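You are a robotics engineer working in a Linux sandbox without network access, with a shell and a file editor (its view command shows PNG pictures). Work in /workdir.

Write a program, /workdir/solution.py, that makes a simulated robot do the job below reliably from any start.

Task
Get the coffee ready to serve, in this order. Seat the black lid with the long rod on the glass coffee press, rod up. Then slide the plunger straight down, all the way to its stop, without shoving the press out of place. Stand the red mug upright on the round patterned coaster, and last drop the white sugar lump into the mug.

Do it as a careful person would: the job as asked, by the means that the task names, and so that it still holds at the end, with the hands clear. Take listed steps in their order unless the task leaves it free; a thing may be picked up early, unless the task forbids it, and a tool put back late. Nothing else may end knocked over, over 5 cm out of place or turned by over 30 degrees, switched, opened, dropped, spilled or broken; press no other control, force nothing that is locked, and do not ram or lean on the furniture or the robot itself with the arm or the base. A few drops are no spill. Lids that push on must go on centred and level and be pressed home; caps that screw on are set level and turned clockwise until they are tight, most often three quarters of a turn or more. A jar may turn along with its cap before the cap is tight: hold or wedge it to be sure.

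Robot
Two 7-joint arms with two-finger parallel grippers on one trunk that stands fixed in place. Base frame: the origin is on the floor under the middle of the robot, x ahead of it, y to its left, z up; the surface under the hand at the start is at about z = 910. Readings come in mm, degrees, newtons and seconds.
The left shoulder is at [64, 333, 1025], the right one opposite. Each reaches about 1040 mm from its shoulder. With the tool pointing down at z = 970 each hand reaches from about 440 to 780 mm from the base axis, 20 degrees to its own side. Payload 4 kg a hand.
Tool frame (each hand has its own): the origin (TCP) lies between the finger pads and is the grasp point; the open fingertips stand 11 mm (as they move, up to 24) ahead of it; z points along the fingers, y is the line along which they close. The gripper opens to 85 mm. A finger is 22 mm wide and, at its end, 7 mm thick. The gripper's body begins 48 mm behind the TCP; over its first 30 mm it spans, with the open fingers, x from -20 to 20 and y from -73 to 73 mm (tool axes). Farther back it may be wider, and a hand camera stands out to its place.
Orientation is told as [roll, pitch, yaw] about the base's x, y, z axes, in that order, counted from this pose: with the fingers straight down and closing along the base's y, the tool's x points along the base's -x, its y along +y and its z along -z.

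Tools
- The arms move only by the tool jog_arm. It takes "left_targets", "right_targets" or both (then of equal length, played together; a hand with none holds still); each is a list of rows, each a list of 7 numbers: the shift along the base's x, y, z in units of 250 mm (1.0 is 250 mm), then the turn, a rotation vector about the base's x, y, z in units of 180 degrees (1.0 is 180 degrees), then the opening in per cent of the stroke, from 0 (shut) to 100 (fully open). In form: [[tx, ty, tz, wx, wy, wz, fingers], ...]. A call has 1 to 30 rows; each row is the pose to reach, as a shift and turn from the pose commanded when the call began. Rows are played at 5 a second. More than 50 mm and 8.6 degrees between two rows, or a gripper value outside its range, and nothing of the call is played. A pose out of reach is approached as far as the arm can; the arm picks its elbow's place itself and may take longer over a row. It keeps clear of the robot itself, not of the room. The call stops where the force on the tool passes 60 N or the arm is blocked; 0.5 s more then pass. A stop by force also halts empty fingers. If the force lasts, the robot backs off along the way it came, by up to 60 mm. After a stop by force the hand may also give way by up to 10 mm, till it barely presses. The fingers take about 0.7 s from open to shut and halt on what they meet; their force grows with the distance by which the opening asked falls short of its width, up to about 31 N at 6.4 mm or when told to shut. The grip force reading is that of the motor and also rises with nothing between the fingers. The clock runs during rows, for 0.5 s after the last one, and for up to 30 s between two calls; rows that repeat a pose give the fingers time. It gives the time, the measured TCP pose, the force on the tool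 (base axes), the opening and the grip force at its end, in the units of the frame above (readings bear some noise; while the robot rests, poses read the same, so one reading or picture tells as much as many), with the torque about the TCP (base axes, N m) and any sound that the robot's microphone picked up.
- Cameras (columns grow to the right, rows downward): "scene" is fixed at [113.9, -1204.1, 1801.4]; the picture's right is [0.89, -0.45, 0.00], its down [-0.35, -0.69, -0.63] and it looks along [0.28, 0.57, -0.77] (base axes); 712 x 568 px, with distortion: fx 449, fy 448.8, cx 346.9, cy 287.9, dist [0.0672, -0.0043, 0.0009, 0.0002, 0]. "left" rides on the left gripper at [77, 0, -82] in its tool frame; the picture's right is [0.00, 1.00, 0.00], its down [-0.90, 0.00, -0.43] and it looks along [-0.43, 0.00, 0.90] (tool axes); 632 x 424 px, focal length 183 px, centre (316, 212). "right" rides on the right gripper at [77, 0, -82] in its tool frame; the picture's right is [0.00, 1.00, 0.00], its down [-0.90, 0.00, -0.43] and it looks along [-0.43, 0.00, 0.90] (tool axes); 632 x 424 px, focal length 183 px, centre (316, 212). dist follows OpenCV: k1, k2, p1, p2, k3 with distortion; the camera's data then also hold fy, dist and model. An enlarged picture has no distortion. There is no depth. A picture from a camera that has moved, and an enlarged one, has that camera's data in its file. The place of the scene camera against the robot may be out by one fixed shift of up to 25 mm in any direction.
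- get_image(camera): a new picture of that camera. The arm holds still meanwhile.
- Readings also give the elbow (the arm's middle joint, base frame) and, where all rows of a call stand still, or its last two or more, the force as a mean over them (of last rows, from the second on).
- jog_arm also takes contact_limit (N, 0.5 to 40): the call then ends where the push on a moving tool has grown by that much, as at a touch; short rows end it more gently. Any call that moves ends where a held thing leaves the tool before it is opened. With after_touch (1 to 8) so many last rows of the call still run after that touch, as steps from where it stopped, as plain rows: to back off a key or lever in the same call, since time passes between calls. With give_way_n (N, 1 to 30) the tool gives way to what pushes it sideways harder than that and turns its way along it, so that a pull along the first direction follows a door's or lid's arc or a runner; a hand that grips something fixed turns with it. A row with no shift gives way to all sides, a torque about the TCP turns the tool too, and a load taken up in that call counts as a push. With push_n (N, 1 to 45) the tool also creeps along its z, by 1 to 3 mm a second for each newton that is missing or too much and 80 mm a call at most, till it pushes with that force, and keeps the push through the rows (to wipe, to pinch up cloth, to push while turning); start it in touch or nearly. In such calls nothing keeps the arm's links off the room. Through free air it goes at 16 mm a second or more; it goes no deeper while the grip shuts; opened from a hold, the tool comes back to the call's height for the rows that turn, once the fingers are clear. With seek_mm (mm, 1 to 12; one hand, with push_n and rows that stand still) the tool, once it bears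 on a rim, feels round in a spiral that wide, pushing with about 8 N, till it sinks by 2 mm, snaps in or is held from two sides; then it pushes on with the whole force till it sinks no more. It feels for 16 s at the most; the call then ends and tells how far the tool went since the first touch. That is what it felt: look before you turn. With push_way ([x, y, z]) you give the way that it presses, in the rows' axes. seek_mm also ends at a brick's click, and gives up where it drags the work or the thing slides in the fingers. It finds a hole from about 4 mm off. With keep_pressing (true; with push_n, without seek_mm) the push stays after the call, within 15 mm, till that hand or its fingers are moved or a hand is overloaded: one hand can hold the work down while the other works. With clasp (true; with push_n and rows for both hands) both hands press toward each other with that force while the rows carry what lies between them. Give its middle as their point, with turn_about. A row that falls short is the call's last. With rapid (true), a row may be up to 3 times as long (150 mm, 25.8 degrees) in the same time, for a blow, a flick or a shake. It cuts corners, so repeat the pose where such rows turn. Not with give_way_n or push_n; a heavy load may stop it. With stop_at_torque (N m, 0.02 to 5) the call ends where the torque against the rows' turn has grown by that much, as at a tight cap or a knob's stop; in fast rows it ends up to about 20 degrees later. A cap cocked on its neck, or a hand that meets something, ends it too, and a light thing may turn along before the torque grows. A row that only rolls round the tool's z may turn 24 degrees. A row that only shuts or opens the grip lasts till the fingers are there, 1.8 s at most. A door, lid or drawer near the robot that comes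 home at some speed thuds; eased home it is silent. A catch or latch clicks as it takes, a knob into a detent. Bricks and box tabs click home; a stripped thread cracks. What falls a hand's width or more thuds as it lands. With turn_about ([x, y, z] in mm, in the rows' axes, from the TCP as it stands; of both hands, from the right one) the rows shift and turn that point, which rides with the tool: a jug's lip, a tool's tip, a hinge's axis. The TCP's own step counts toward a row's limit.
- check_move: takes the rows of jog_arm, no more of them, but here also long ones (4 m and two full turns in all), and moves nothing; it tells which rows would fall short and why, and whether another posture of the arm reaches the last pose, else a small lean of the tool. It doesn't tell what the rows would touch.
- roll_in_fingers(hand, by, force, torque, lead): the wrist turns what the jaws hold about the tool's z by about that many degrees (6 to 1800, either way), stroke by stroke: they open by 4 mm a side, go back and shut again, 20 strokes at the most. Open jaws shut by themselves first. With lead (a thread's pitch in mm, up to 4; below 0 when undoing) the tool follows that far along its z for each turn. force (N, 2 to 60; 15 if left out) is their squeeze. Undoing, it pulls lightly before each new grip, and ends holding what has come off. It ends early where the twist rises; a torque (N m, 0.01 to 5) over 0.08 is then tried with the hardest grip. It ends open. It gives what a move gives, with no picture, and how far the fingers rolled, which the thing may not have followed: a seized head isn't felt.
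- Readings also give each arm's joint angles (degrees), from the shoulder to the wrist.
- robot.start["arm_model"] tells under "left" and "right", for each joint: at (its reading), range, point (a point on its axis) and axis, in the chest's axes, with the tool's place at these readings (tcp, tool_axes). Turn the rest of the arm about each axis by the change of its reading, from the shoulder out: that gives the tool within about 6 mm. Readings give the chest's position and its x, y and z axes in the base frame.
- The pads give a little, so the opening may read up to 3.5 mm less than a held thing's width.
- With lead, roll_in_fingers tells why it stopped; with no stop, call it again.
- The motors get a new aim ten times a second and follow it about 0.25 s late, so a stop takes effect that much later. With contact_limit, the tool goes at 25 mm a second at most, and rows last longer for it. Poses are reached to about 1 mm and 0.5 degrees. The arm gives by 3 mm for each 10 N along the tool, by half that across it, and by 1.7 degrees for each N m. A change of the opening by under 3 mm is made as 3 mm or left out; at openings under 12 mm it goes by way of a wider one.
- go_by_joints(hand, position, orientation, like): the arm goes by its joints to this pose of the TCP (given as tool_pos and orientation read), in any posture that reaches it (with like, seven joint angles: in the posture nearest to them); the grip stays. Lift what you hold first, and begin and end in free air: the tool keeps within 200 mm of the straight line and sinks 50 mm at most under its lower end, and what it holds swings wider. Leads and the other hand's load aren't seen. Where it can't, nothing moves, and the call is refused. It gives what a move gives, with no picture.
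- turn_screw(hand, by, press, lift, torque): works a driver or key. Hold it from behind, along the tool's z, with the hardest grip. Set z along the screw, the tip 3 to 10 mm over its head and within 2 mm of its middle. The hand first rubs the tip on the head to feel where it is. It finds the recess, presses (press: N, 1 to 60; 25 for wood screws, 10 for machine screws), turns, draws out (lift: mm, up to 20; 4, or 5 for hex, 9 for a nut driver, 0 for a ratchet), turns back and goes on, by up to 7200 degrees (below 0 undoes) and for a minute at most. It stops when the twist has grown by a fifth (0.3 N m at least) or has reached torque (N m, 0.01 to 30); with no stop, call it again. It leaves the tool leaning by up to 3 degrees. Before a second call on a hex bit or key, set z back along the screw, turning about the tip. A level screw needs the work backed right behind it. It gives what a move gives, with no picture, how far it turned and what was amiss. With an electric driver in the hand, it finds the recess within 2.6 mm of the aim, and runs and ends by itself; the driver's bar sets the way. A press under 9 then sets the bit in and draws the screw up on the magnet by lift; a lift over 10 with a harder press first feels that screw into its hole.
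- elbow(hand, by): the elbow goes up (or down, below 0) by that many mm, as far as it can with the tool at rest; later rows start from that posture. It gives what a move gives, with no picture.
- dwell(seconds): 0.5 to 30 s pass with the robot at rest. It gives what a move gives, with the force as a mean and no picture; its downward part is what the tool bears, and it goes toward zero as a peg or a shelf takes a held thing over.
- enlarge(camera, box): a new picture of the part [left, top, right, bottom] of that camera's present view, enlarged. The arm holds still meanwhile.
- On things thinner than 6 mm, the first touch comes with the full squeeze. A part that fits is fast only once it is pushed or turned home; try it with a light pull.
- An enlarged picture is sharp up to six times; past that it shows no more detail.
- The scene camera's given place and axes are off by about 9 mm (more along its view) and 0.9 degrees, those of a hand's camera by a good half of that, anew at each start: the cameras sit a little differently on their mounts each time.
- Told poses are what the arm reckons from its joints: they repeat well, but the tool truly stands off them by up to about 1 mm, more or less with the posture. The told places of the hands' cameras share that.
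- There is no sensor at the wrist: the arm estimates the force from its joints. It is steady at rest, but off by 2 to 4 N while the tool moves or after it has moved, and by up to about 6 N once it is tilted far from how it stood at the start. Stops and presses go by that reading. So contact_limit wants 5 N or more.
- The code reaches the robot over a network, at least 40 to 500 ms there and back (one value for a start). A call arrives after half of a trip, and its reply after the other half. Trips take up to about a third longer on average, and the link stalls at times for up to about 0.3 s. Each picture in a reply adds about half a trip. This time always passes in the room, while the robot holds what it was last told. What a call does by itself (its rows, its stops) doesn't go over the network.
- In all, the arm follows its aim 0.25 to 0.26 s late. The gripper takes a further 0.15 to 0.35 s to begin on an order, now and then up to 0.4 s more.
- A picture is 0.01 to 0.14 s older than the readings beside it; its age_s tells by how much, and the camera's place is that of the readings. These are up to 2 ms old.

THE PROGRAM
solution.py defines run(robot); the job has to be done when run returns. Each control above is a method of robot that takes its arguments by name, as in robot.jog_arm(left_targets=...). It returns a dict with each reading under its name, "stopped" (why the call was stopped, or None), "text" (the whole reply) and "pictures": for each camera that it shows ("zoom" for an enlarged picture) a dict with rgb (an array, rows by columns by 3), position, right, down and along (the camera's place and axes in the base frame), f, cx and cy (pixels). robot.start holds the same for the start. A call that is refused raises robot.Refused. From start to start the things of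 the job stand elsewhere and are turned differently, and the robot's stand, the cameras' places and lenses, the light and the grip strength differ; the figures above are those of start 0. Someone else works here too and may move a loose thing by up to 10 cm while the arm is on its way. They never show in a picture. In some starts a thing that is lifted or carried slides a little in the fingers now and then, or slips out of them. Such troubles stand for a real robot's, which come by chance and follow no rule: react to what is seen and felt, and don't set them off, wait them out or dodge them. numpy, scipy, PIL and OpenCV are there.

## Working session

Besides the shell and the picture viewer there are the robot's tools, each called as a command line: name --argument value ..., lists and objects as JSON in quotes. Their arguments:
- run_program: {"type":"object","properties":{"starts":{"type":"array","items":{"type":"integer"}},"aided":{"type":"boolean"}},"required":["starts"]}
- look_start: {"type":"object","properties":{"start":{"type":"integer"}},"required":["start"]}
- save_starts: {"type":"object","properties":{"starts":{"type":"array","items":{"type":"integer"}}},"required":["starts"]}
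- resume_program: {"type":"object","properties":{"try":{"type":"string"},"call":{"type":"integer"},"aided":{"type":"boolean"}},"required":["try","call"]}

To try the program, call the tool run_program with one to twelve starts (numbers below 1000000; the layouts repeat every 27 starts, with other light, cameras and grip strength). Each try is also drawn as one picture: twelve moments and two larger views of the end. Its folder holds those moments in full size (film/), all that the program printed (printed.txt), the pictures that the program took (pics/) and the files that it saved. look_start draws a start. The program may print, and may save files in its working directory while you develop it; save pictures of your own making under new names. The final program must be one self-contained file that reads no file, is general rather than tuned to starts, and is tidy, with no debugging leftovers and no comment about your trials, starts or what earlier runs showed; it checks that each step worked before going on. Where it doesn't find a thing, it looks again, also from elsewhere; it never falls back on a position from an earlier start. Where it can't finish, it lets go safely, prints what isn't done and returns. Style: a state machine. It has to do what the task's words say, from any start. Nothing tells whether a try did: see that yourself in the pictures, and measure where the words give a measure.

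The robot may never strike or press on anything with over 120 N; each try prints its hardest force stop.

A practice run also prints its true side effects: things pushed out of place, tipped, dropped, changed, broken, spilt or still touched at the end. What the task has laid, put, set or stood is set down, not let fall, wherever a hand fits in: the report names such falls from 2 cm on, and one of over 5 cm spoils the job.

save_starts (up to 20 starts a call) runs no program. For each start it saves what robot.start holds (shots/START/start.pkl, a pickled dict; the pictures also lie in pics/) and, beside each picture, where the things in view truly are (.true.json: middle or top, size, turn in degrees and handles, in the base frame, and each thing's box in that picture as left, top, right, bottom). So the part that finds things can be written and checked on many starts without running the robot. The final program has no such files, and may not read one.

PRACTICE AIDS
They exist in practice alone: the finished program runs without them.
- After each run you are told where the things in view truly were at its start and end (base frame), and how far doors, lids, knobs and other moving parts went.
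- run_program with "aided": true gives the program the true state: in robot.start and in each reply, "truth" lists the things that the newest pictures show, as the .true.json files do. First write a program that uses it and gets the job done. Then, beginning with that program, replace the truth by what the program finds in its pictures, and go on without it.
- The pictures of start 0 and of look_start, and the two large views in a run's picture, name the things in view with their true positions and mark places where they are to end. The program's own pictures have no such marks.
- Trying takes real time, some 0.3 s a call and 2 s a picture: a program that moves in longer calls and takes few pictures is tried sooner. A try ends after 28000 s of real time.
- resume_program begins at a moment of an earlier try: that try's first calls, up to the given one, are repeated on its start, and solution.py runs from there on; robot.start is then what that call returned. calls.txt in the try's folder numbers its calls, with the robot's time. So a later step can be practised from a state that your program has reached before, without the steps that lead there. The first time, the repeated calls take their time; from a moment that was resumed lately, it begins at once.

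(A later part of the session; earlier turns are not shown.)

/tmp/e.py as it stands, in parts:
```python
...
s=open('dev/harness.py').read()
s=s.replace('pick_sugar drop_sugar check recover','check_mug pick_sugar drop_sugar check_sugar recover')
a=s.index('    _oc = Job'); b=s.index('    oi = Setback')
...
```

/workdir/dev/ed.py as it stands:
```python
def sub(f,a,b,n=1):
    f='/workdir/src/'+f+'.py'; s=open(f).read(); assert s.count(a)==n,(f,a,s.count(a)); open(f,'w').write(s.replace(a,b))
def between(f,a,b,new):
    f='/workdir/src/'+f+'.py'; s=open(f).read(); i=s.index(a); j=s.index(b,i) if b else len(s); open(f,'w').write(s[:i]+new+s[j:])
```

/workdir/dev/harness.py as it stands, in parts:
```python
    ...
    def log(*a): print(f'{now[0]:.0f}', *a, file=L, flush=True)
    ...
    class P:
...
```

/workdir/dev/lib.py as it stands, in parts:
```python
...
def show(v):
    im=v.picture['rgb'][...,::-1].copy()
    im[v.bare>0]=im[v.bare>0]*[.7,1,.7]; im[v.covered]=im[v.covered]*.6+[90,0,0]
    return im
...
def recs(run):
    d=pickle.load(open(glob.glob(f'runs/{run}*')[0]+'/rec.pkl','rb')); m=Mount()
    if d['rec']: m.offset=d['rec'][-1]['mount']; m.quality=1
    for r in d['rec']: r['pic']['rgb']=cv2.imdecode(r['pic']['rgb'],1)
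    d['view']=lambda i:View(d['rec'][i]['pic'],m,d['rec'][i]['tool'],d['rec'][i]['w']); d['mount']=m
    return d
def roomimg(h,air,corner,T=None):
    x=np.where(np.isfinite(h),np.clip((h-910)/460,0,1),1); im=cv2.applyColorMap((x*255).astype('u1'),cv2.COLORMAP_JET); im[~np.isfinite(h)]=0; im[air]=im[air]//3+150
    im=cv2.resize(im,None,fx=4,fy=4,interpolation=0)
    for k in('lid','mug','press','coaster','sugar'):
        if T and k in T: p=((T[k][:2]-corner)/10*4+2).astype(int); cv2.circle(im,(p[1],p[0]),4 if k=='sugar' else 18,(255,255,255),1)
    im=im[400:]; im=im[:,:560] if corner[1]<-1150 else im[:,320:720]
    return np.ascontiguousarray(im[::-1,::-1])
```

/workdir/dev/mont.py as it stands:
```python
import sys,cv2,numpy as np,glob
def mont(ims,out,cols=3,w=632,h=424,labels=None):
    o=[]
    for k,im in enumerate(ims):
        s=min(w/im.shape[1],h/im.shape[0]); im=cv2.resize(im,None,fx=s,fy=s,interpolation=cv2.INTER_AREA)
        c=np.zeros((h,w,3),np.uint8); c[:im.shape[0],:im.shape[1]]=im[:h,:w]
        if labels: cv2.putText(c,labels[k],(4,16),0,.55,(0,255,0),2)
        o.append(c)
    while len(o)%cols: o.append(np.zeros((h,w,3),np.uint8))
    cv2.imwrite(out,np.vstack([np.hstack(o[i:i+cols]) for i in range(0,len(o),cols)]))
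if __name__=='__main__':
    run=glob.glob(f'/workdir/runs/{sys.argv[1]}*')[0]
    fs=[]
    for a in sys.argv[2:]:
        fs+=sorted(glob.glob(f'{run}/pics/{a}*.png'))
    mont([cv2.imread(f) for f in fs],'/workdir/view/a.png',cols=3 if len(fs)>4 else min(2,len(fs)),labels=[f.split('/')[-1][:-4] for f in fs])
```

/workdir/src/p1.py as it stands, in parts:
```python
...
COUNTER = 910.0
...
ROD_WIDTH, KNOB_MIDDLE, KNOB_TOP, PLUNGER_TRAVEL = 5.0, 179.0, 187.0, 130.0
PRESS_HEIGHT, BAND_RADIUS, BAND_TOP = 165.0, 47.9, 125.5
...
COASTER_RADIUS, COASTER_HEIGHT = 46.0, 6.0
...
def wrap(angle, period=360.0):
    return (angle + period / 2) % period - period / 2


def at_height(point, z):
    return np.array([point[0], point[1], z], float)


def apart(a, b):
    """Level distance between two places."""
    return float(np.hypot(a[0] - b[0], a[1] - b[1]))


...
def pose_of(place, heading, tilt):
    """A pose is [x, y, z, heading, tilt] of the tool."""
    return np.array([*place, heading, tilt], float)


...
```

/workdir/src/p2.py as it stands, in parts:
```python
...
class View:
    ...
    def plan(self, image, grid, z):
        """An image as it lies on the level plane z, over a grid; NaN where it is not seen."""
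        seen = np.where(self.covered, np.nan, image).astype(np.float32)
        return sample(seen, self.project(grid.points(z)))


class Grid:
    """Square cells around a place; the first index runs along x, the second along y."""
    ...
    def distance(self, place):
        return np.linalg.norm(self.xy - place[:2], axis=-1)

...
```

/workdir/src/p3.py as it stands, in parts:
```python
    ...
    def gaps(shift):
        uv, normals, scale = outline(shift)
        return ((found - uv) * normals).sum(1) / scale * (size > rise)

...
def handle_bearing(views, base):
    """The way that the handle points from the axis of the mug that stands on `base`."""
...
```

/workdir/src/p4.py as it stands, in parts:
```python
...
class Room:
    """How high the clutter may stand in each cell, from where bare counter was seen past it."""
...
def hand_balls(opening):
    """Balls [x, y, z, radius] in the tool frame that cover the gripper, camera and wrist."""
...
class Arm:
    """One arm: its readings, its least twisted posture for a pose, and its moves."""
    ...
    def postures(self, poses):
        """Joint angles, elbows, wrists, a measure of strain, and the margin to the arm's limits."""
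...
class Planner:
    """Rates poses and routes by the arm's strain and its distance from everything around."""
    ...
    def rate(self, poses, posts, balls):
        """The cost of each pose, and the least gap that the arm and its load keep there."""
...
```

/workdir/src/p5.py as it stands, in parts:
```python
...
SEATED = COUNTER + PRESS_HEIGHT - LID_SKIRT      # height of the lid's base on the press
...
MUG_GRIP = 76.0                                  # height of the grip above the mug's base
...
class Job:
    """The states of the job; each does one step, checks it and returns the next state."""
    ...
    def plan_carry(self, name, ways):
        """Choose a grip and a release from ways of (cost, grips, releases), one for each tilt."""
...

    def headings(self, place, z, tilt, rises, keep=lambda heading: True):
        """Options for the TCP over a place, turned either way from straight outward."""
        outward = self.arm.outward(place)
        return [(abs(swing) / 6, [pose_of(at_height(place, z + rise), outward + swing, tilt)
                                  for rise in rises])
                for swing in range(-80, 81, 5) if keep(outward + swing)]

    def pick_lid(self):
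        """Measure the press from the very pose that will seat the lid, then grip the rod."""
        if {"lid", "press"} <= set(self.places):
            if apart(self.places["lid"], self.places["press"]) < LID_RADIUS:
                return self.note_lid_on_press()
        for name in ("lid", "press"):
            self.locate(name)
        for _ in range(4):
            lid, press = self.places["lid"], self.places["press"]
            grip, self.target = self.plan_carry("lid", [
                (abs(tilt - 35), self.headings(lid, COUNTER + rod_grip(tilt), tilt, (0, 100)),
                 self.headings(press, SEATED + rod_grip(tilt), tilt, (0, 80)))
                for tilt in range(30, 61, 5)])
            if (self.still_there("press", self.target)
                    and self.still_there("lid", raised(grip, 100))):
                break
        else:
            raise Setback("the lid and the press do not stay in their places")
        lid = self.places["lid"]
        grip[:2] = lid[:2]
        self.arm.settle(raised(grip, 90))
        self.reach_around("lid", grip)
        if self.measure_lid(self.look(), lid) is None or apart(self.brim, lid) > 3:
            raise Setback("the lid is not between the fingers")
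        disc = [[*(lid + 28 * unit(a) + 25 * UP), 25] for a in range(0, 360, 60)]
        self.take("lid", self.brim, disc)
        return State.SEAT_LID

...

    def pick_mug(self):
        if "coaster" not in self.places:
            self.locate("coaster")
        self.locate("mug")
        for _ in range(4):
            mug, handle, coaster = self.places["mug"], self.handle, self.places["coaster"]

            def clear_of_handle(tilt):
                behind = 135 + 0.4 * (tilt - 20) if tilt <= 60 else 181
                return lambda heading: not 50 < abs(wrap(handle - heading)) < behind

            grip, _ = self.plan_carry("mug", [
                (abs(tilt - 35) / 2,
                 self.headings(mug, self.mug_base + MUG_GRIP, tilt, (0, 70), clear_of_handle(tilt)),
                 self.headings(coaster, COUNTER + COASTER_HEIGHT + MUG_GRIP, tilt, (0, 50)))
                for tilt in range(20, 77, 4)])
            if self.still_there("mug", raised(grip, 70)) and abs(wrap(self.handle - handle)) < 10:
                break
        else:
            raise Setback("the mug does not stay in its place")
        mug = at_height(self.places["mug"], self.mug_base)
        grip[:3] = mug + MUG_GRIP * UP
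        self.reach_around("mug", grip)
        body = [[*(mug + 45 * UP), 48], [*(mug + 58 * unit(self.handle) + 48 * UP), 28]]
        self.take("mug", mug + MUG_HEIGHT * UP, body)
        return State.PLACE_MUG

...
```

run_program --starts '[4,9,11,8,7,15]' --aided true

```text
start 4: the program ran to its end; ended at 278 s after 147 calls; force stops 0; side effects: none; picture: runs/020_start4/film.png
truly, at the start (base frame, mm): cafetiere lid middle [478.0, 376.0, 930.0], turned 90.0 degrees; cafetiere middle [321.0, 477.0, 992.0], turned 150.0 degrees; cafetiere plunger middle [478.0, 376.0, 1002.0], slid to 0.5 (shut 0.0, open 130.0); mug middle [730.0, 408.0, 955.0], turned 65.0 degrees; coaster middle [1014.0, 434.0, 913.0], turned 60.0 degrees; sugar lump middle [554.0, 484.0, 916.0], turned 147.0 degrees; pepper mill head middle [292.0, 588.0, 1144.0], turned to 0.0 degrees (shut 0.0, open 360.0); radio tuning knob middle [313.0, 686.0, 1206.0], turned to 0.0 degrees (shut 0.0, open 180.0); pepper mill middle [292.0, 588.0, 1012.0], turned 0.0 degrees; radio volume knob middle [251.0, 686.0, 1206.0], turned to 0.0 degrees (shut 0.0, open 140.0); spice jar middle [412.0, 580.0, 975.0], turned 0.0 degrees; spice jar middle [243.0, 550.0, 952.0], turned 0.0 degrees; radio middle [282.0, 730.0, 1235.0], turned 0.0 degrees; oil bottle middle [477.0, 550.0, 1005.0], turned 0.0 degrees; recipe tin lid middle [307.0, 735.0, 1098.0], turned 0.0 degrees; vinegar bottle middle [552.0, 550.0, 1042.0], turned 0.0 degrees
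truly, at the end (base frame, mm): cafetiere lid middle [343.0, 466.0, 1083.0], turned -175.0 degrees; cafetiere middle [321.0, 477.0, 992.0], turned 150.0 degrees; cafetiere plunger middle [343.0, 466.0, 1026.0], slid to 130.0 (shut 0.0, open 130.0); mug middle [1023.0, 452.0, 961.0], turned 61.0 degrees; coaster middle [1014.0, 434.0, 913.0], turned 60.0 degrees; sugar lump middle [1016.0, 438.0, 928.0], turned 59.0 degrees; cooking spoon middle [817.0, 626.0, 1053.0], turned -178.0 degrees; cooking spoon middle [815.0, 651.0, 1049.0], turned 177.0 degrees; cooking spoon middle [869.0, 665.0, 1051.0], turned 0.0 degrees; utensil crock middle [842.0, 650.0, 995.0], turned 0.0 degrees; vinegar bottle middle [552.0, 550.0, 1042.0], turned 0.0 degrees; sauce bottle middle [537.0, 650.0, 1020.0], turned 0.0 degrees; oil bottle middle [477.0, 550.0, 1005.0], turned 0.0 degrees; ale flagon middle [619.0, 728.0, 1049.0], turned -12.0 degrees; pan drawer middle [762.0, 444.0, 777.0], slid to 0.0 (shut 0.0, open 400.0)
truly, parts that move: cafetiere plunger slides from 0 (shut) to 130 (open) mm: 0.5 at the start, 0.4 to 130 on the way, 130 at the end; pepper mill head turns from 0 (shut) to 360 (open) degrees: 0 at the start, 0 to 0 on the way, 0 at the end; radio tuning knob turns from 0 (shut) to 180 (open) degrees: 0 at the start, 0 to 0 on the way, 0 at the end; radio volume knob turns from 0 (shut) to 140 (open) degrees: 0 at the start, 0 to 0 on the way, 0 at the end; pan drawer slides from 0 (shut) to 400 (open) mm: 0 at the start, 0 to 0 on the way, 0 at the end; narrow drawer slides from 0 (shut) to 400 (open) mm: 0 at the start, 0 to 0 on the way, 0 at the end; baking drawer slides from 0 (shut) to 400 (open) mm: 0 at the start, 0 to 0 on the way, 0 at the end; beef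 stock drawer slides from 0 (shut) to 98 (open) mm: 0 at the start, 0 to 0 on the way, 0 at the end
The coffee is ready.

start 9: the program ran to its end; ended at 288 s after 160 calls; force stops 0; side effects: none; picture: runs/020_start9/film.png
truly, at the start (base frame, mm): cafetiere lid middle [550.0, 378.0, 930.0], turned -28.0 degrees; cafetiere middle [321.0, 477.0, 992.0], turned 150.0 degrees; cafetiere plunger middle [550.0, 378.0, 1002.0], slid to 0.5 (shut 0.0, open 130.0); mug middle [811.0, 365.0, 955.0], turned 134.0 degrees; coaster middle [960.0, 328.0, 913.0], turned -27.0 degrees; sugar lump middle [500.0, 475.0, 916.0], turned 81.0 degrees; pepper mill head middle [292.0, 588.0, 1144.0], turned to 0.0 degrees (shut 0.0, open 360.0); pepper mill middle [292.0, 588.0, 1012.0], turned 0.0 degrees; radio tuning knob middle [313.0, 686.0, 1206.0], turned to 0.0 degrees (shut 0.0, open 180.0); spice jar middle [243.0, 550.0, 952.0], turned 0.0 degrees; radio volume knob middle [251.0, 686.0, 1206.0], turned to 0.0 degrees (shut 0.0, open 140.0); oil bottle middle [477.0, 550.0, 1005.0], turned 0.0 degrees; spice jar middle [412.0, 580.0, 975.0], turned 0.0 degrees; vinegar bottle middle [552.0, 550.0, 1042.0], turned 0.0 degrees; radio middle [282.0, 730.0, 1235.0], turned 0.0 degrees; recipe tin lid middle [307.0, 735.0, 1098.0], turned 0.0 degrees
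truly, at the end (base frame, mm): cafetiere lid middle [343.0, 466.0, 1083.0], turned 61.0 degrees; cafetiere middle [321.0, 477.0, 992.0], turned 150.0 degrees; cafetiere plunger middle [343.0, 466.0, 1026.0], slid to 130.0 (shut 0.0, open 130.0); mug middle [811.0, 365.0, 955.0], turned 134.0 degrees; coaster middle [960.0, 328.0, 913.0], turned -27.0 degrees; sugar lump middle [500.0, 475.0, 916.0], turned 81.0 degrees; cooking spoon middle [817.0, 626.0, 1053.0], turned -178.0 degrees; cooking spoon middle [815.0, 651.0, 1049.0], turned 177.0 degrees; cooking spoon middle [869.0, 665.0, 1051.0], turned 0.0 degrees; vinegar bottle middle [552.0, 550.0, 1042.0], turned 0.0 degrees; utensil crock middle [842.0, 650.0, 995.0], turned 0.0 degrees; pan drawer middle [762.0, 444.0, 777.0], slid to 0.0 (shut 0.0, open 400.0); oil bottle middle [477.0, 550.0, 1005.0], turned 0.0 degrees; sauce bottle middle [537.0, 650.0, 1020.0], turned 0.0 degrees; ale flagon middle [619.0, 728.0, 1049.0], turned -12.0 degrees
truly, parts that move: cafetiere plunger slides from 0 (shut) to 130 (open) mm: 0.5 at the start, 0.4 to 130 on the way, 130 at the end; pepper mill head turns from 0 (shut) to 360 (open) degrees: 0 at the start, 0 to 0 on the way, 0 at the end; radio tuning knob turns from 0 (shut) to 180 (open) degrees: 0 at the start, 0 to 0 on the way, 0 at the end; radio volume knob turns from 0 (shut) to 140 (open) degrees: 0 at the start, 0 to 0 on the way, 0 at the end; pan drawer slides from 0 (shut) to 400 (open) mm: 0 at the start, 0 to 0 on the way, 0 at the end; narrow drawer slides from 0 (shut) to 400 (open) mm: 0 at the start, 0 to 0 on the way, 0 at the end
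Could not seat the lid on the press: the lid has shifted in the fingers
Could not pick up the mug: there is no safe way to carry the mug
Could not pick up the mug: there is no safe way to carry the mug
Could not pick up the mug: there is no safe way to carry the mug
Could not pick up the mug: there is no safe way to carry the mug
Could not pick up the mug: there is no safe way to carry the mug
Could not pick up the mug: there is no safe way to carry the mug
Could not pick up the mug: there is no safe way to carry the mug
Could not pick up the mug: there is no safe way to carry the mug
Could not pick up the mug: there is no safe way to carry the mug
Could not pick up the mug: there is no safe way to carry the mug
Not done: pick up the mug; stand the mug on the coaster; see the mug standing on the coaster; pick up the sugar; drop the sugar into the mug; see the sugar in the mug

start 11: the program ran to its end; ended at 269 s after 142 calls; force stops 0; side effects: none; picture: runs/020_start11/film.png
truly, at the start (base frame, mm): cafetiere lid middle [403.0, -629.0, 930.0], turned -139.0 degrees; cafetiere middle [527.0, -271.0, 992.0], turned 60.0 degrees; cafetiere plunger middle [403.0, -629.0, 1002.0], slid to 0.5 (shut 0.0, open 130.0); mug middle [557.0, -681.0, 955.0], turned 170.0 degrees; coaster middle [528.0, -866.0, 913.0], turned -170.0 degrees; sugar lump middle [584.0, -573.0, 916.0], turned 141.0 degrees; vinegar bottle middle [600.0, -502.0, 1042.0], turned -90.0 degrees; oil bottle middle [600.0, -427.0, 1005.0], turned -90.0 degrees; pepper mill head middle [638.0, -242.0, 1144.0], turned to 0.0 degrees (shut 0.0, open 360.0); spice jar middle [630.0, -362.0, 975.0], turned -90.0 degrees; pepper mill middle [638.0, -242.0, 1012.0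], turned -90.0 degrees; spice jar middle [600.0, -193.0, 952.0], turned -90.0 degrees; radio tuning knob middle [736.0, -263.0, 1206.0], turned to 0.0 degrees (shut 0.0, open 180.0); radio volume knob middle [736.0, -201.0, 1206.0], turned to 0.0 degrees (shut 0.0, open 140.0); sauce bottle middle [700.0, -487.0, 1020.0], turned -90.0 degrees; oil bottle middle [770.0, -412.0, 1055.0], turned -90.0 degrees
truly, at the end (base frame, mm): cafetiere lid middle [516.0, -292.0, 1083.0], turned -59.0 degrees; cafetiere middle [527.0, -271.0, 992.0], turned 60.0 degrees; cafetiere plunger middle [516.0, -292.0, 1026.0], slid to 130.0 (shut 0.0, open 130.0); mug middle [512.0, -860.0, 961.0], turned 157.0 degrees; coaster middle [528.0, -866.0, 913.0], turned -170.0 degrees; sugar lump middle [524.0, -860.0, 930.0], turned 2.0 degrees; cooking spoon middle [676.0, -767.0, 1053.0], turned 92.0 degrees; cooking spoon middle [701.0, -764.0, 1049.0], turned 87.0 degrees; vinegar bottle middle [600.0, -502.0, 1042.0], turned -90.0 degrees; cooking spoon middle [715.0, -819.0, 1051.0], turned -90.0 degrees; utensil crock middle [700.0, -792.0, 995.0], turned -90.0 degrees; oil bottle middle [600.0, -427.0, 1005.0], turned -90.0 degrees; pan drawer middle [494.0, -712.0, 777.0], slid to 0.0 (shut 0.0, open 400.0); sauce bottle middle [700.0, -487.0, 1020.0], turned -90.0 degrees
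truly, parts that move: cafetiere plunger slides from 0 (shut) to 130 (open) mm: 0.5 at the start, 0.5 to 130 on the way, 130 at the end; pepper mill head turns from 0 (shut) to 360 (open) degrees: 0 at the start, 0 to 0 on the way, 0 at the end; radio tuning knob turns from 0 (shut) to 180 (open) degrees: 0 at the start, 0 to 0 on the way, 0 at the end; radio volume knob turns from 0 (shut) to 140 (open) degrees: 0 at the start, 0 to 0 on the way, 0 at the end; pan drawer slides from 0 (shut) to 400 (open) mm: 0 at the start, 0 to 0 on the way, 0 at the end; narrow drawer slides from 0 (shut) to 400 (open) mm: 0 at the start, 0 to 0 on the way, 0 at the end
The coffee is ready.

start 8: the program ran to its end; ended at 265 s after 134 calls; force stops 0; side effects: none; picture: runs/020_start8/film.png
truly, at the start (base frame, mm): cafetiere lid middle [417.0, -527.0, 930.0], turned 127.0 degrees; cafetiere middle [527.0, -271.0, 992.0], turned 60.0 degrees; cafetiere plunger middle [417.0, -527.0, 1002.0], slid to 0.5 (shut 0.0, open 130.0); mug middle [552.0, -853.0, 955.0], turned -57.0 degrees; coaster middle [399.0, -906.0, 913.0], turned 59.0 degrees; sugar lump middle [405.0, -645.0, 916.0], turned 120.0 degrees; pepper mill head middle [638.0, -242.0, 1144.0], turned to 0.0 degrees (shut 0.0, open 360.0); vinegar bottle middle [600.0, -502.0, 1042.0], turned -90.0 degrees; spice jar middle [600.0, -193.0, 952.0], turned -90.0 degrees; pepper mill middle [638.0, -242.0, 1012.0], turned -90.0 degrees; oil bottle middle [600.0, -427.0, 1005.0], turned -90.0 degrees; radio volume knob middle [736.0, -201.0, 1206.0], turned to 0.0 degrees (shut 0.0, open 140.0); radio tuning knob middle [736.0, -263.0, 1206.0], turned to 0.0 degrees (shut 0.0, open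 180.0); spice jar middle [630.0, -362.0, 975.0], turned -90.0 degrees; radio middle [780.0, -232.0, 1235.0], turned -90.0 degrees
truly, at the end (base frame, mm): cafetiere lid middle [515.0, -292.0, 1083.0], turned -174.0 degrees; cafetiere middle [527.0, -271.0, 992.0], turned 60.0 degrees; cafetiere plunger middle [515.0, -292.0, 1026.0], slid to 130.0 (shut 0.0, open 130.0); mug middle [405.0, -924.0, 961.0], turned -71.0 degrees; coaster middle [399.0, -906.0, 913.0], turned 59.0 degrees; sugar lump middle [400.0, -910.0, 928.0], turned 120.0 degrees; cooking spoon middle [676.0, -767.0, 1053.0], turned 92.0 degrees; vinegar bottle middle [600.0, -502.0, 1042.0], turned -90.0 degrees; cooking spoon middle [701.0, -764.0, 1049.0], turned 87.0 degrees
truly, parts that move: cafetiere plunger slides from 0 (shut) to 130 (open) mm: 0.5 at the start, 0.4 to 130 on the way, 130 at the end; pepper mill head turns from 0 (shut) to 360 (open) degrees: 0 at the start, 0 to 0 on the way, 0 at the end; radio volume knob turns from 0 (shut) to 140 (open) degrees: 0 at the start, 0 to 0 on the way, 0 at the end; radio tuning knob turns from 0 (shut) to 180 (open) degrees: 0 at the start, 0 to 0 on the way, 0 at the end; pan drawer slides from 0 (shut) to 400 (open) mm: 0 at the start, 0 to 0 on the way, 0 at the end; narrow drawer slides from 0 (shut) to 400 (open) mm: 0 at the start, 0 to 0 on the way, 0 at the end; baking drawer slides from 0 (shut) to 400 (open) mm: 0 at the start, 0 to 0 on the way, 0 at the end
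The coffee is ready.

start 7: the program ran to its end; ended at 248 s after 145 calls; force stops 0; side effects: none; picture: runs/020_start7/film.png
truly, at the start (base frame, mm): cafetiere lid middle [571.0, 371.0, 930.0], turned -73.0 degrees; cafetiere middle [321.0, 477.0, 992.0], turned 150.0 degrees; cafetiere plunger middle [571.0, 371.0, 1002.0], slid to 0.5 (shut 0.0, open 130.0); mug middle [748.0, 484.0, 955.0], turned -91.0 degrees; coaster middle [960.0, 401.0, 913.0], turned -26.0 degrees; sugar lump middle [838.0, 267.0, 916.0], turned -97.0 degrees; pepper mill head middle [292.0, 588.0, 1144.0], turned to 0.0 degrees (shut 0.0, open 360.0); pepper mill middle [292.0, 588.0, 1012.0], turned 0.0 degrees; radio tuning knob middle [313.0, 686.0, 1206.0], turned to 0.0 degrees (shut 0.0, open 180.0); radio volume knob middle [251.0, 686.0, 1206.0], turned to 0.0 degrees (shut 0.0, open 140.0); oil bottle middle [477.0, 550.0, 1005.0], turned 0.0 degrees; spice jar middle [412.0, 580.0, 975.0], turned 0.0 degrees; spice jar middle [243.0, 550.0, 952.0], turned 0.0 degrees; vinegar bottle middle [552.0, 550.0, 1042.0], turned 0.0 degrees; radio middle [282.0, 730.0, 1235.0], turned 0.0 degrees; recipe tin lid middle [307.0, 735.0, 1098.0], turned 0.0 degrees
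truly, at the end (base frame, mm): cafetiere lid middle [341.0, 465.0, 1083.0], turned 23.0 degrees; cafetiere middle [321.0, 477.0, 992.0], turned 150.0 degrees; cafetiere plunger middle [341.0, 465.0, 1026.0], slid to 130.0 (shut 0.0, open 130.0); mug middle [942.0, 392.0, 961.0], turned -146.0 degrees; coaster middle [960.0, 401.0, 913.0], turned -26.0 degrees; sugar lump middle [961.0, 404.0, 928.0], turned -94.0 degrees; cooking spoon middle [817.0, 626.0, 1053.0], turned -178.0 degrees; cooking spoon middle [814.0, 651.0, 1049.0], turned 177.0 degrees; vinegar bottle middle [552.0, 550.0, 1042.0], turned 0.0 degrees; cooking spoon middle [869.0, 665.0, 1051.0], turned 0.0 degrees; utensil crock middle [842.0, 650.0, 995.0], turned 0.0 degrees; oil bottle middle [477.0, 550.0, 1005.0], turned 0.0 degrees; sauce bottle middle [537.0, 650.0, 1020.0], turned 0.0 degrees; ale flagon middle [619.0, 728.0, 1049.0], turned -12.0 degrees; pan drawer middle [762.0, 444.0, 777.0], slid to 0.0 (shut 0.0, open 400.0)
truly, parts that move: cafetiere plunger slides from 0 (shut) to 130 (open) mm: 0.5 at the start, 0.4 to 130 on the way, 130 at the end; pepper mill head turns from 0 (shut) to 360 (open) degrees: 0 at the start, 0 to 0 on the way, 0 at the end; radio tuning knob turns from 0 (shut) to 180 (open) degrees: 0 at the start, 0 to 0 on the way, 0 at the end; radio volume knob turns from 0 (shut) to 140 (open) degrees: 0 at the start, 0 to 0 on the way, 0 at the end; pan drawer slides from 0 (shut) to 400 (open) mm: 0 at the start, 0 to 0 on the way, 0 at the end; narrow drawer slides from 0 (shut) to 400 (open) mm: 0 at the start, 0 to 0 on the way, 0 at the end; radio socket switch turns from 0 (shut) to 50 (open) degrees: 50 at the start, 50 to 50 on the way, 50 at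 the end; baking drawer slides from 0 (shut) to 400 (open) mm: 0 at the start, 0 to 0 on the way, 0 at the end
The coffee is ready.

start 15: the program ran to its end; ended at 328 s after 150 calls; force stops 0; side effects: none; picture: runs/020_start15/film.png
truly, at the start (base frame, mm): cafetiere lid middle [444.0, 313.0, 930.0], turned -46.0 degrees; cafetiere middle [321.0, 477.0, 992.0], turned 150.0 degrees; cafetiere plunger middle [444.0, 313.0, 1002.0], slid to 0.5 (shut 0.0, open 130.0); mug middle [741.0, 461.0, 955.0], turned -82.0 degrees; coaster middle [814.0, 298.0, 913.0], turned 3.0 degrees; sugar lump middle [516.0, 464.0, 916.0], turned 30.0 degrees; pepper mill head middle [292.0, 588.0, 1144.0], turned to 0.0 degrees (shut 0.0, open 360.0); pepper mill middle [292.0, 588.0, 1012.0], turned 0.0 degrees; radio tuning knob middle [313.0, 686.0, 1206.0], turned to 0.0 degrees (shut 0.0, open 180.0); radio volume knob middle [251.0, 686.0, 1206.0], turned to 0.0 degrees (shut 0.0, open 140.0); spice jar middle [243.0, 550.0, 952.0], turned 0.0 degrees; spice jar middle [412.0, 580.0, 975.0], turned 0.0 degrees; oil bottle middle [477.0, 550.0, 1005.0], turned 0.0 degrees; radio middle [282.0, 730.0, 1235.0], turned 0.0 degrees; vinegar bottle middle [552.0, 550.0, 1042.0], turned 0.0 degrees; recipe tin lid middle [307.0, 735.0, 1098.0], turned 0.0 degrees
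truly, at the end (base frame, mm): cafetiere lid middle [343.0, 465.0, 1083.0], turned 62.0 degrees; cafetiere middle [321.0, 477.0, 992.0], turned 150.0 degrees; cafetiere plunger middle [343.0, 465.0, 1026.0], slid to 130.0 (shut 0.0, open 130.0); mug middle [800.0, 288.0, 961.0], turned -146.0 degrees; coaster middle [814.0, 298.0, 913.0], turned 3.0 degrees; sugar lump middle [800.0, 297.0, 930.0], turned -99.0 degrees; vinegar bottle middle [552.0, 550.0, 1042.0], turned 0.0 degrees; oil bottle middle [477.0, 550.0, 1005.0], turned 0.0 degrees; cooking spoon middle [817.0, 627.0, 1053.0], turned -178.0 degrees; spice jar middle [412.0, 580.0, 975.0], turned 0.0 degrees; sauce bottle middle [537.0, 650.0, 1020.0], turned 0.0 degrees; cooking spoon middle [814.0, 652.0, 1049.0], turned 177.0 degrees; pepper mill head middle [292.0, 588.0, 1144.0], turned to 0.0 degrees (shut 0.0, open 360.0); pepper mill middle [292.0, 588.0, 1012.0], turned 0.0 degrees
truly, parts that move: cafetiere plunger slides from 0 (shut) to 130 (open) mm: 0.5 at the start, 0.4 to 130 on the way, 130 at the end; pepper mill head turns from 0 (shut) to 360 (open) degrees: 0 at the start, 0 to 0 on the way, 0 at the end; radio tuning knob turns from 0 (shut) to 180 (open) degrees: 0 at the start, 0 to 0 on the way, 0 at the end; radio volume knob turns from 0 (shut) to 140 (open) degrees: 0 at the start, 0 to 0 on the way, 0 at the end; pan drawer slides from 0 (shut) to 400 (open) mm: 0 at the start, 0 to 0 on the way, 0 at the end; narrow drawer slides from 0 (shut) to 400 (open) mm: 0 at the start, 0 to 0 on the way, 0 at the end
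The coffee is ready.
```

```bash
cd /workdir && cat > dev/sum.sh <<'E'
#!/bin/bash
for d in /workdir/runs/$1*; do echo "## $(basename $d): $(grep -h -E "TRUTH moved (press|mug|coaster|sugar|lid)|unmoved|under|lump| rim |inmug|SETBACK|heard|Error|measure [a-z]* False|leads" $d/log.txt | sed -E 's/leads.*/survey/; s/ +/ /g; s/ jog .*(heard.*)/ \1/; s/TRUTH moved/MOVED/; s/(measure [a-z]* False).*/\1/; s/(inmug [A-Za-z]* off [0-9]*).*/\1/' | cut -c1-70 | uniq -f1 | head -${2:-20} | cut -d' ' -f2- | tr '\n' '|')"; done
E
dev/sum.sh 020; cat > dev/t1.py <<'E'
exec(open('dev/lib.py').read())
d=recs('020_start9'); h,air,c=d['room']
ims=[roomimg(h,air,c,d['rec'][-1]['T'])[0:450], show(d['view'](len(d['rec'])-1))]
mont(ims,'view/a.png',2,632,450)
E
python dev/t1.py; awk '/== pick_mug/{f=1} f' runs/020_start9/log.txt | grep -v "  jog\|  go_\|route" | head -14
```

```text
## 020_start11: survey|unmoved 224 792 1047|under 0.7 0.6|lump 0.43 171|lump 0.42 149|rim 0.89 0.1|rim 0.7 0.1|under 0.7 0.7|lump 0.41 39|inmug True off 5|
## 020_start15: survey|unmoved 70 804 837|MOVED mug [738.3 480.3 955. ] -> [797.9 487.3 955. ]|measure mug False|under 0.87 0.3|lump 0.44 145|lump 0.42 137|rim 0.99 0.0|rim 0.92 0.2|under 0.89 0.4|lump 0.61 66|inmug True off 3|
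## 020_start4: survey|unmoved 66 921 689|under 1.0 2.3|lump 0.54 193|lump 0.43 121|MOVED sugar [554. 484. 916.] -> [555. 487. 916.]|rim 0.97 0.3|rim 0.95 0.4|under 1.0 2.2|lump 0.38 46|inmug True off 40|
## 020_start7: survey|unmoved 48 1094 859|survey|under 0.73 3.9|lump 0.32 175|lump 0.34 109|rim 0.91 0.2|rim 0.83 0.8|under 0.71 3.8|lump 0.36 62|inmug True off 6|
## 020_start8: survey|unmoved 189 839 853|under 1.0 1.0|lump 0.52 171|lump 0.25 76|rim 0.95 0.4|rim 1.0 0.7|under 1.0 0.9|lump 0.41 60|inmug True off 2|
## 020_start9: survey|SETBACK the lid has shifted in the fingers|unmoved 69 1112 1344|SETBACK there is no safe way to carry the mug|
203 == pick_mug
216 pic 38 [ 929.8  328.4 1047.6   -0.2   45.1] f183 q0.93
216 measure coaster True [959.7 328.1 910. ] err [-0.3  0.1]
219 pic 39 [ 787.5  351.3 1093.9    1.3   25.2] f183 q0.93
219 measure mug True [823.7 352.4 910. ] err [-0.9  1.4]
219 SETBACK there is no safe way to carry the mug
219 == recover
224 == pick_mug
226 pic 40 [ 787.8  351.6 1094.2    1.6   25.2] f183 q0.93
226 measure mug True [823.7 352.4 910. ] err [-0.9  1.4]
226 SETBACK there is no safe way to carry the mug
226 == recover
231 == pick_mug
232 pic 41 [ 787.9  351.2 1094.3    1.5   25.5] f183 q0.93
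```

View /workdir/view/a.png

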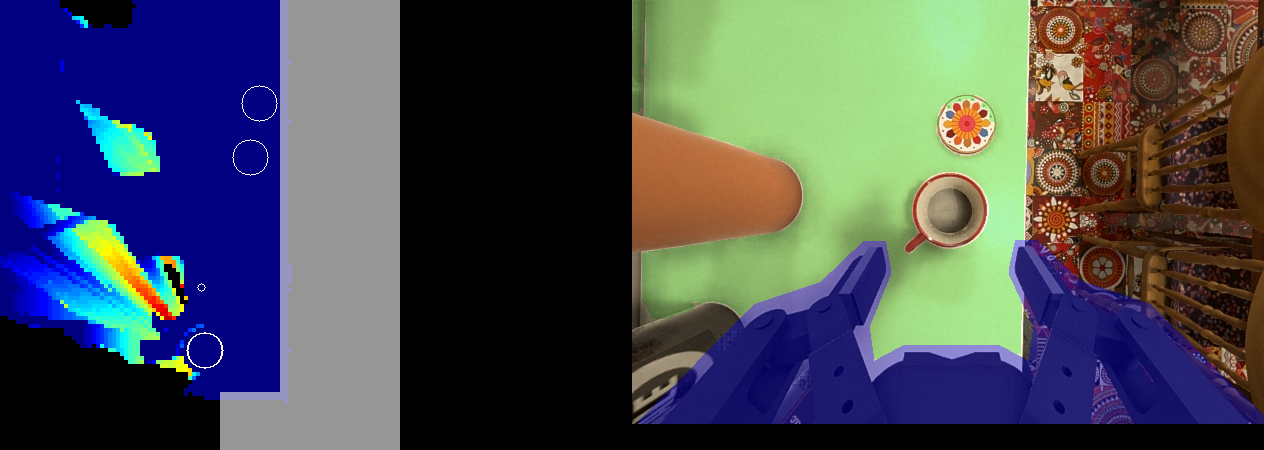

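```bash
cd /workdir && cat >> dev/lib.py <<'E'
class FakeRobot:
    Refused=KeyError
    def __init__(s): s.start={'chest position':[0,0,1024.7],**{f'{h}_{k}':v for h in('left','right') for k,v in(('tool_pos',[400,0,1200]),('orientation',[0,0,0]),('grip_width',85))}}
def fakejob(d,i=-1):
    j=Job(FakeRobot()); j.arm=Arm(j.robot,d['side']); j.room=Room(j.arm.shoulder,[j.arm.shoulder]); j.room.heights,j.room.open_air=d['room'][:2]; j.planner=Planner(j.arm,j.room)
    T=d['rec'][i]['T']; j.places={k:at_height(T[k],910) for k in('press','mug','coaster','sugar') if k in T}; j.handle=T.get('mug_yaw',0); j.knob_top=SEATED+KNOB_TOP-130
    return j
E
cat > dev/t1.py <<'E'
exec(open('dev/lib.py').read())
d=recs('020_start9'); j=fakejob(d); mug,co=j.places['mug'],j.places['coaster']
print(j.handle,handle_bearing([d['view'](40)],mug))
posts=j.posts('mug'); balls=hand_balls(85)
for tilt in range(20,77,8):
    for nm,p,z,r in(('grip',mug,986,70),('rel',co,992,50)):
        o=j.headings(p,z,tilt,(0,r)); P=np.array([x[1] for x in o]); c,g=j.planner.rate(P.reshape(-1,5),posts,balls); g=g.reshape(-1,2).min(1)
        print(tilt,nm,P[g>0,0,3].round()[[0,-1]] if (g>0).any() else None, g.max().round())
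E
python dev/t1.py;  awk '/== pick_mug/{f=1} /== place_mug/{f=0} f' runs/019_start9/log.txt | grep "pic " | head -4
```

```text
134.0 (np.float64(134.0), np.float32(0.8816974))
20 grip None -6.0
20 rel None -242.0
28 grip [-39.  41.] 52.0
28 rel None -156.0
36 grip [-24.  51.] 67.0
36 rel None -71.0
44 grip [-14.  61.] 76.0
44 rel [-10.  10.] 10.0
52 grip [-4. 61.] 87.0
52 rel [-25.  30.] 62.0
60 grip [-4. 66.] 98.0
60 rel [-15.  35.] 78.0
68 grip [-4. 66.] 115.0
68 rel [-10.  40.] 91.0
76 grip [-24.  71.] 119.0
76 rel [-20.  45.] 97.0
134 pic 24 [ 431.   456.  1199.    34.3   35. ] f183 q0.96
140 pic 25 [ 647.8  441.1 1203.5   42.1   25.2] f183 q0.96
145 pic 26 [ 869.   450.4 1200.3   23.7   55.1] f183 q0.96
152 pic 27 [ 931.9  328.4 1047.7   -0.1   45.2] f183 q0.96
```

```bash
cd /workdir && cat > dev/t1.py <<'E'
exec(open('dev/lib.py').read())
d=recs('020_start9'); j=fakejob(d); mug,co=j.places['mug'],j.places['coaster']
posts=j.posts('mug')
for tilt,h in ((44,-14),(44,-24),(52,-10),(52,-20),(60,-15)):
    p=pose_of(at_height(mug,986),h,tilt); q,e,w,s,m=j.arm.postures(p[None])
    pts=np.linspace(w[0],e[0],6)
    print(tilt,h,q[0].round(),'elbow',e[0].round(),'wrist',w[0].round(),m.round(),(j.room.gaps(pts,posts)-[50,50,50,50,55,72]).round(),(j.room.gaps(pts,[])-[50,50,50,50,55,72]).round())
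g=j.room.grid; i=((np.array([552,550])-g.corner)/10).astype(int)
print((j.room.heights[i[0]-12:i[0]+6,i[1]-7:i[1]+6]-910).clip(0,999).astype(int))
E
python dev/t1.py
```

```text
44 -14 [-17.  41. -17.  75.  -9.  23.  29.] elbow [ 331.  413. 1340.] wrist [ 616.  403. 1209.] [177.] [99. 80. 63. 56. 73. 39.] [99. 80. 63. 56. 73. 39.]
44 -24 [-22.  44. -22.  71. -16.  31.  46.] elbow [ 337.  442. 1326.] wrist [ 628.  438. 1209.] [163.] [73. 51. 34. 23. 45. 16.] [73. 51. 34. 23. 45. 16.]
52 -10 [-21.  41. -24.  85.   2.   6.  17.] elbow [ 321.  430. 1344.] wrist [ 584.  393. 1177.] [212.] [98. 75. 56. 55. 72. 19.] [98. 75. 56. 55. 72. 19.]
52 -20 [-29.  45. -34.  81. -13.  14.  45.] elbow [ 321.  478. 1324.] wrist [ 595.  434. 1177.] [197.] [ 63.  38.  15.  12.  33. -21.] [ 63.  38.  15.  12.  33. -21.]
60 -15 [-33.  46. -40.  91.   8.  -5.  25.] elbow [ 317.  498. 1317.] wrist [ 566.  420. 1141.] [215.] [ 60.  37.  12.  16.  28. -35.] [ 60.  37.  12.  16.  28. -35.]
[[  0   0   0   0   0   0   0 390 430 430 290   0   0]
 [  0   0   0   0   0   0 260 250 380 420 420 290   0]
 [  0   0   0   0   0 280 260 250 250 420 410 410 310]
 [  0   0   0   0   0 290 250 240 220 380 410 400 410]
 [  0   0   0   0 999 999 270 230 220 210 350 370 390]
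 [  0   0   0   0 310 999 270 220 210 200 210 360 390]
 [  0   0   0   0   0 999 999 250 200 200 180 250 340]
 [  0   0   0   0   0 999 999 280 200 180 170 160 330]
 [  0   0   0   0   0 400 999 999 230 180 160 150 160]
 [  0   0   0   0   0 260 999 999 240 210 150 130 130]
 [  0   0   0   0   0 230 999 999 999 210 140 120 110]
 [  0   0   0   0   0 220 999 999 999 220 190 110  90]
 [  0   0   0   0   0 200 230 999 999 999 200 110  80]
 [  0   0   0   0   0 180 220 340 999 999 200 170  70]
 [  0   0   0   0   0 120 200 340 330 330 210 170  70]
 [  0   0   0   0   0   0 180 190 330 330 320 170 140]
 [  0   0   0   0   0   0   0   0   0   0   0  20   0]
 [  0   0   0   0   0   0   0   0   0   0   0   0   0]]
```

```bash
cd /workdir && cat > /tmp/e.py <<'E'
exec(open('dev/ed.py').read())
between('p5','    def headings','    def pick_lid','''    def headings(self, place, z, tilt, rises, cost=lambda heading, tilt: 0):
        """Options for the TCP over a place, turned either way from straight outward."""
        outward = self.arm.outward(place)
        return [(abs(swing) / 6 + cost(outward + swing, tilt),
                 [pose_of(at_height(place, z + rise), outward + swing, tilt) for rise in rises])
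                for swing in range(-80, 81, 4)]

''')
between('p5','''
            def clear_of_handle''','''                 self.headings(coaster, COUNTER + COASTER_HEIGHT + MUG_GRIP, tilt, (0, 50)))''','''            grip, _ = self.plan_carry("mug", [
                (abs(tilt - 35) / 2,
                 self.headings(mug, self.mug_base + MUG_GRIP, tilt, (0, 70), self.handle_cost),
''')
sub('p5','''    def pick_mug(self):''','''    def handle_cost(self, heading, tilt):
        """The mug's handle must lie ahead of the fingertips, or behind them under the hand."""
        angle = abs(wrap(self.handle - heading))
        spare = max(56 - angle, angle - 119 - 0.35 * tilt if tilt <= 60 else -1)
        return 2 * max(12 - spare, 0) if spare >= 0 else np.inf

    def pick_mug(self):''')
E
python /tmp/e.py; cat > dev/t1.py <<'E'
exec(open('dev/lib.py').read())
ims=[]
for run in ('020_start11','020_start8','020_start4','019_start11','019_start6'):
    d=recs(run); R=d['rec']
    i=[k for k,r in enumerate(R) if r['load']=='lid' and r['pic']['f']<200][0]
    k=[k for k,r in enumerate(R[:i]) if r['pic']['f']<200 and apart(r['tool'][0],R[i]['tool'][0])<5][-1]
    press=at_height(R[i]['tool'][0],910); z=910+BAND_TOP; g=Grid(press,104,1)
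    for v in (d['view'](k),d['view'](i)):
        p=v.plan(v.light,g,z); ring=np.isfinite(p)&(g.distance(press)<104)
        im=cv2.cvtColor((np.nan_to_num(p)*180).clip(0,255).astype('u1'),cv2.COLOR_GRAY2BGR); im[ring&(p<.35*np.percentile(p[ring],80))]=(0,0,200); ims.append(im)
mont(ims,'view/a.png',6,300,300)
E
python dev/t1.py
```

```text
(no output)
```

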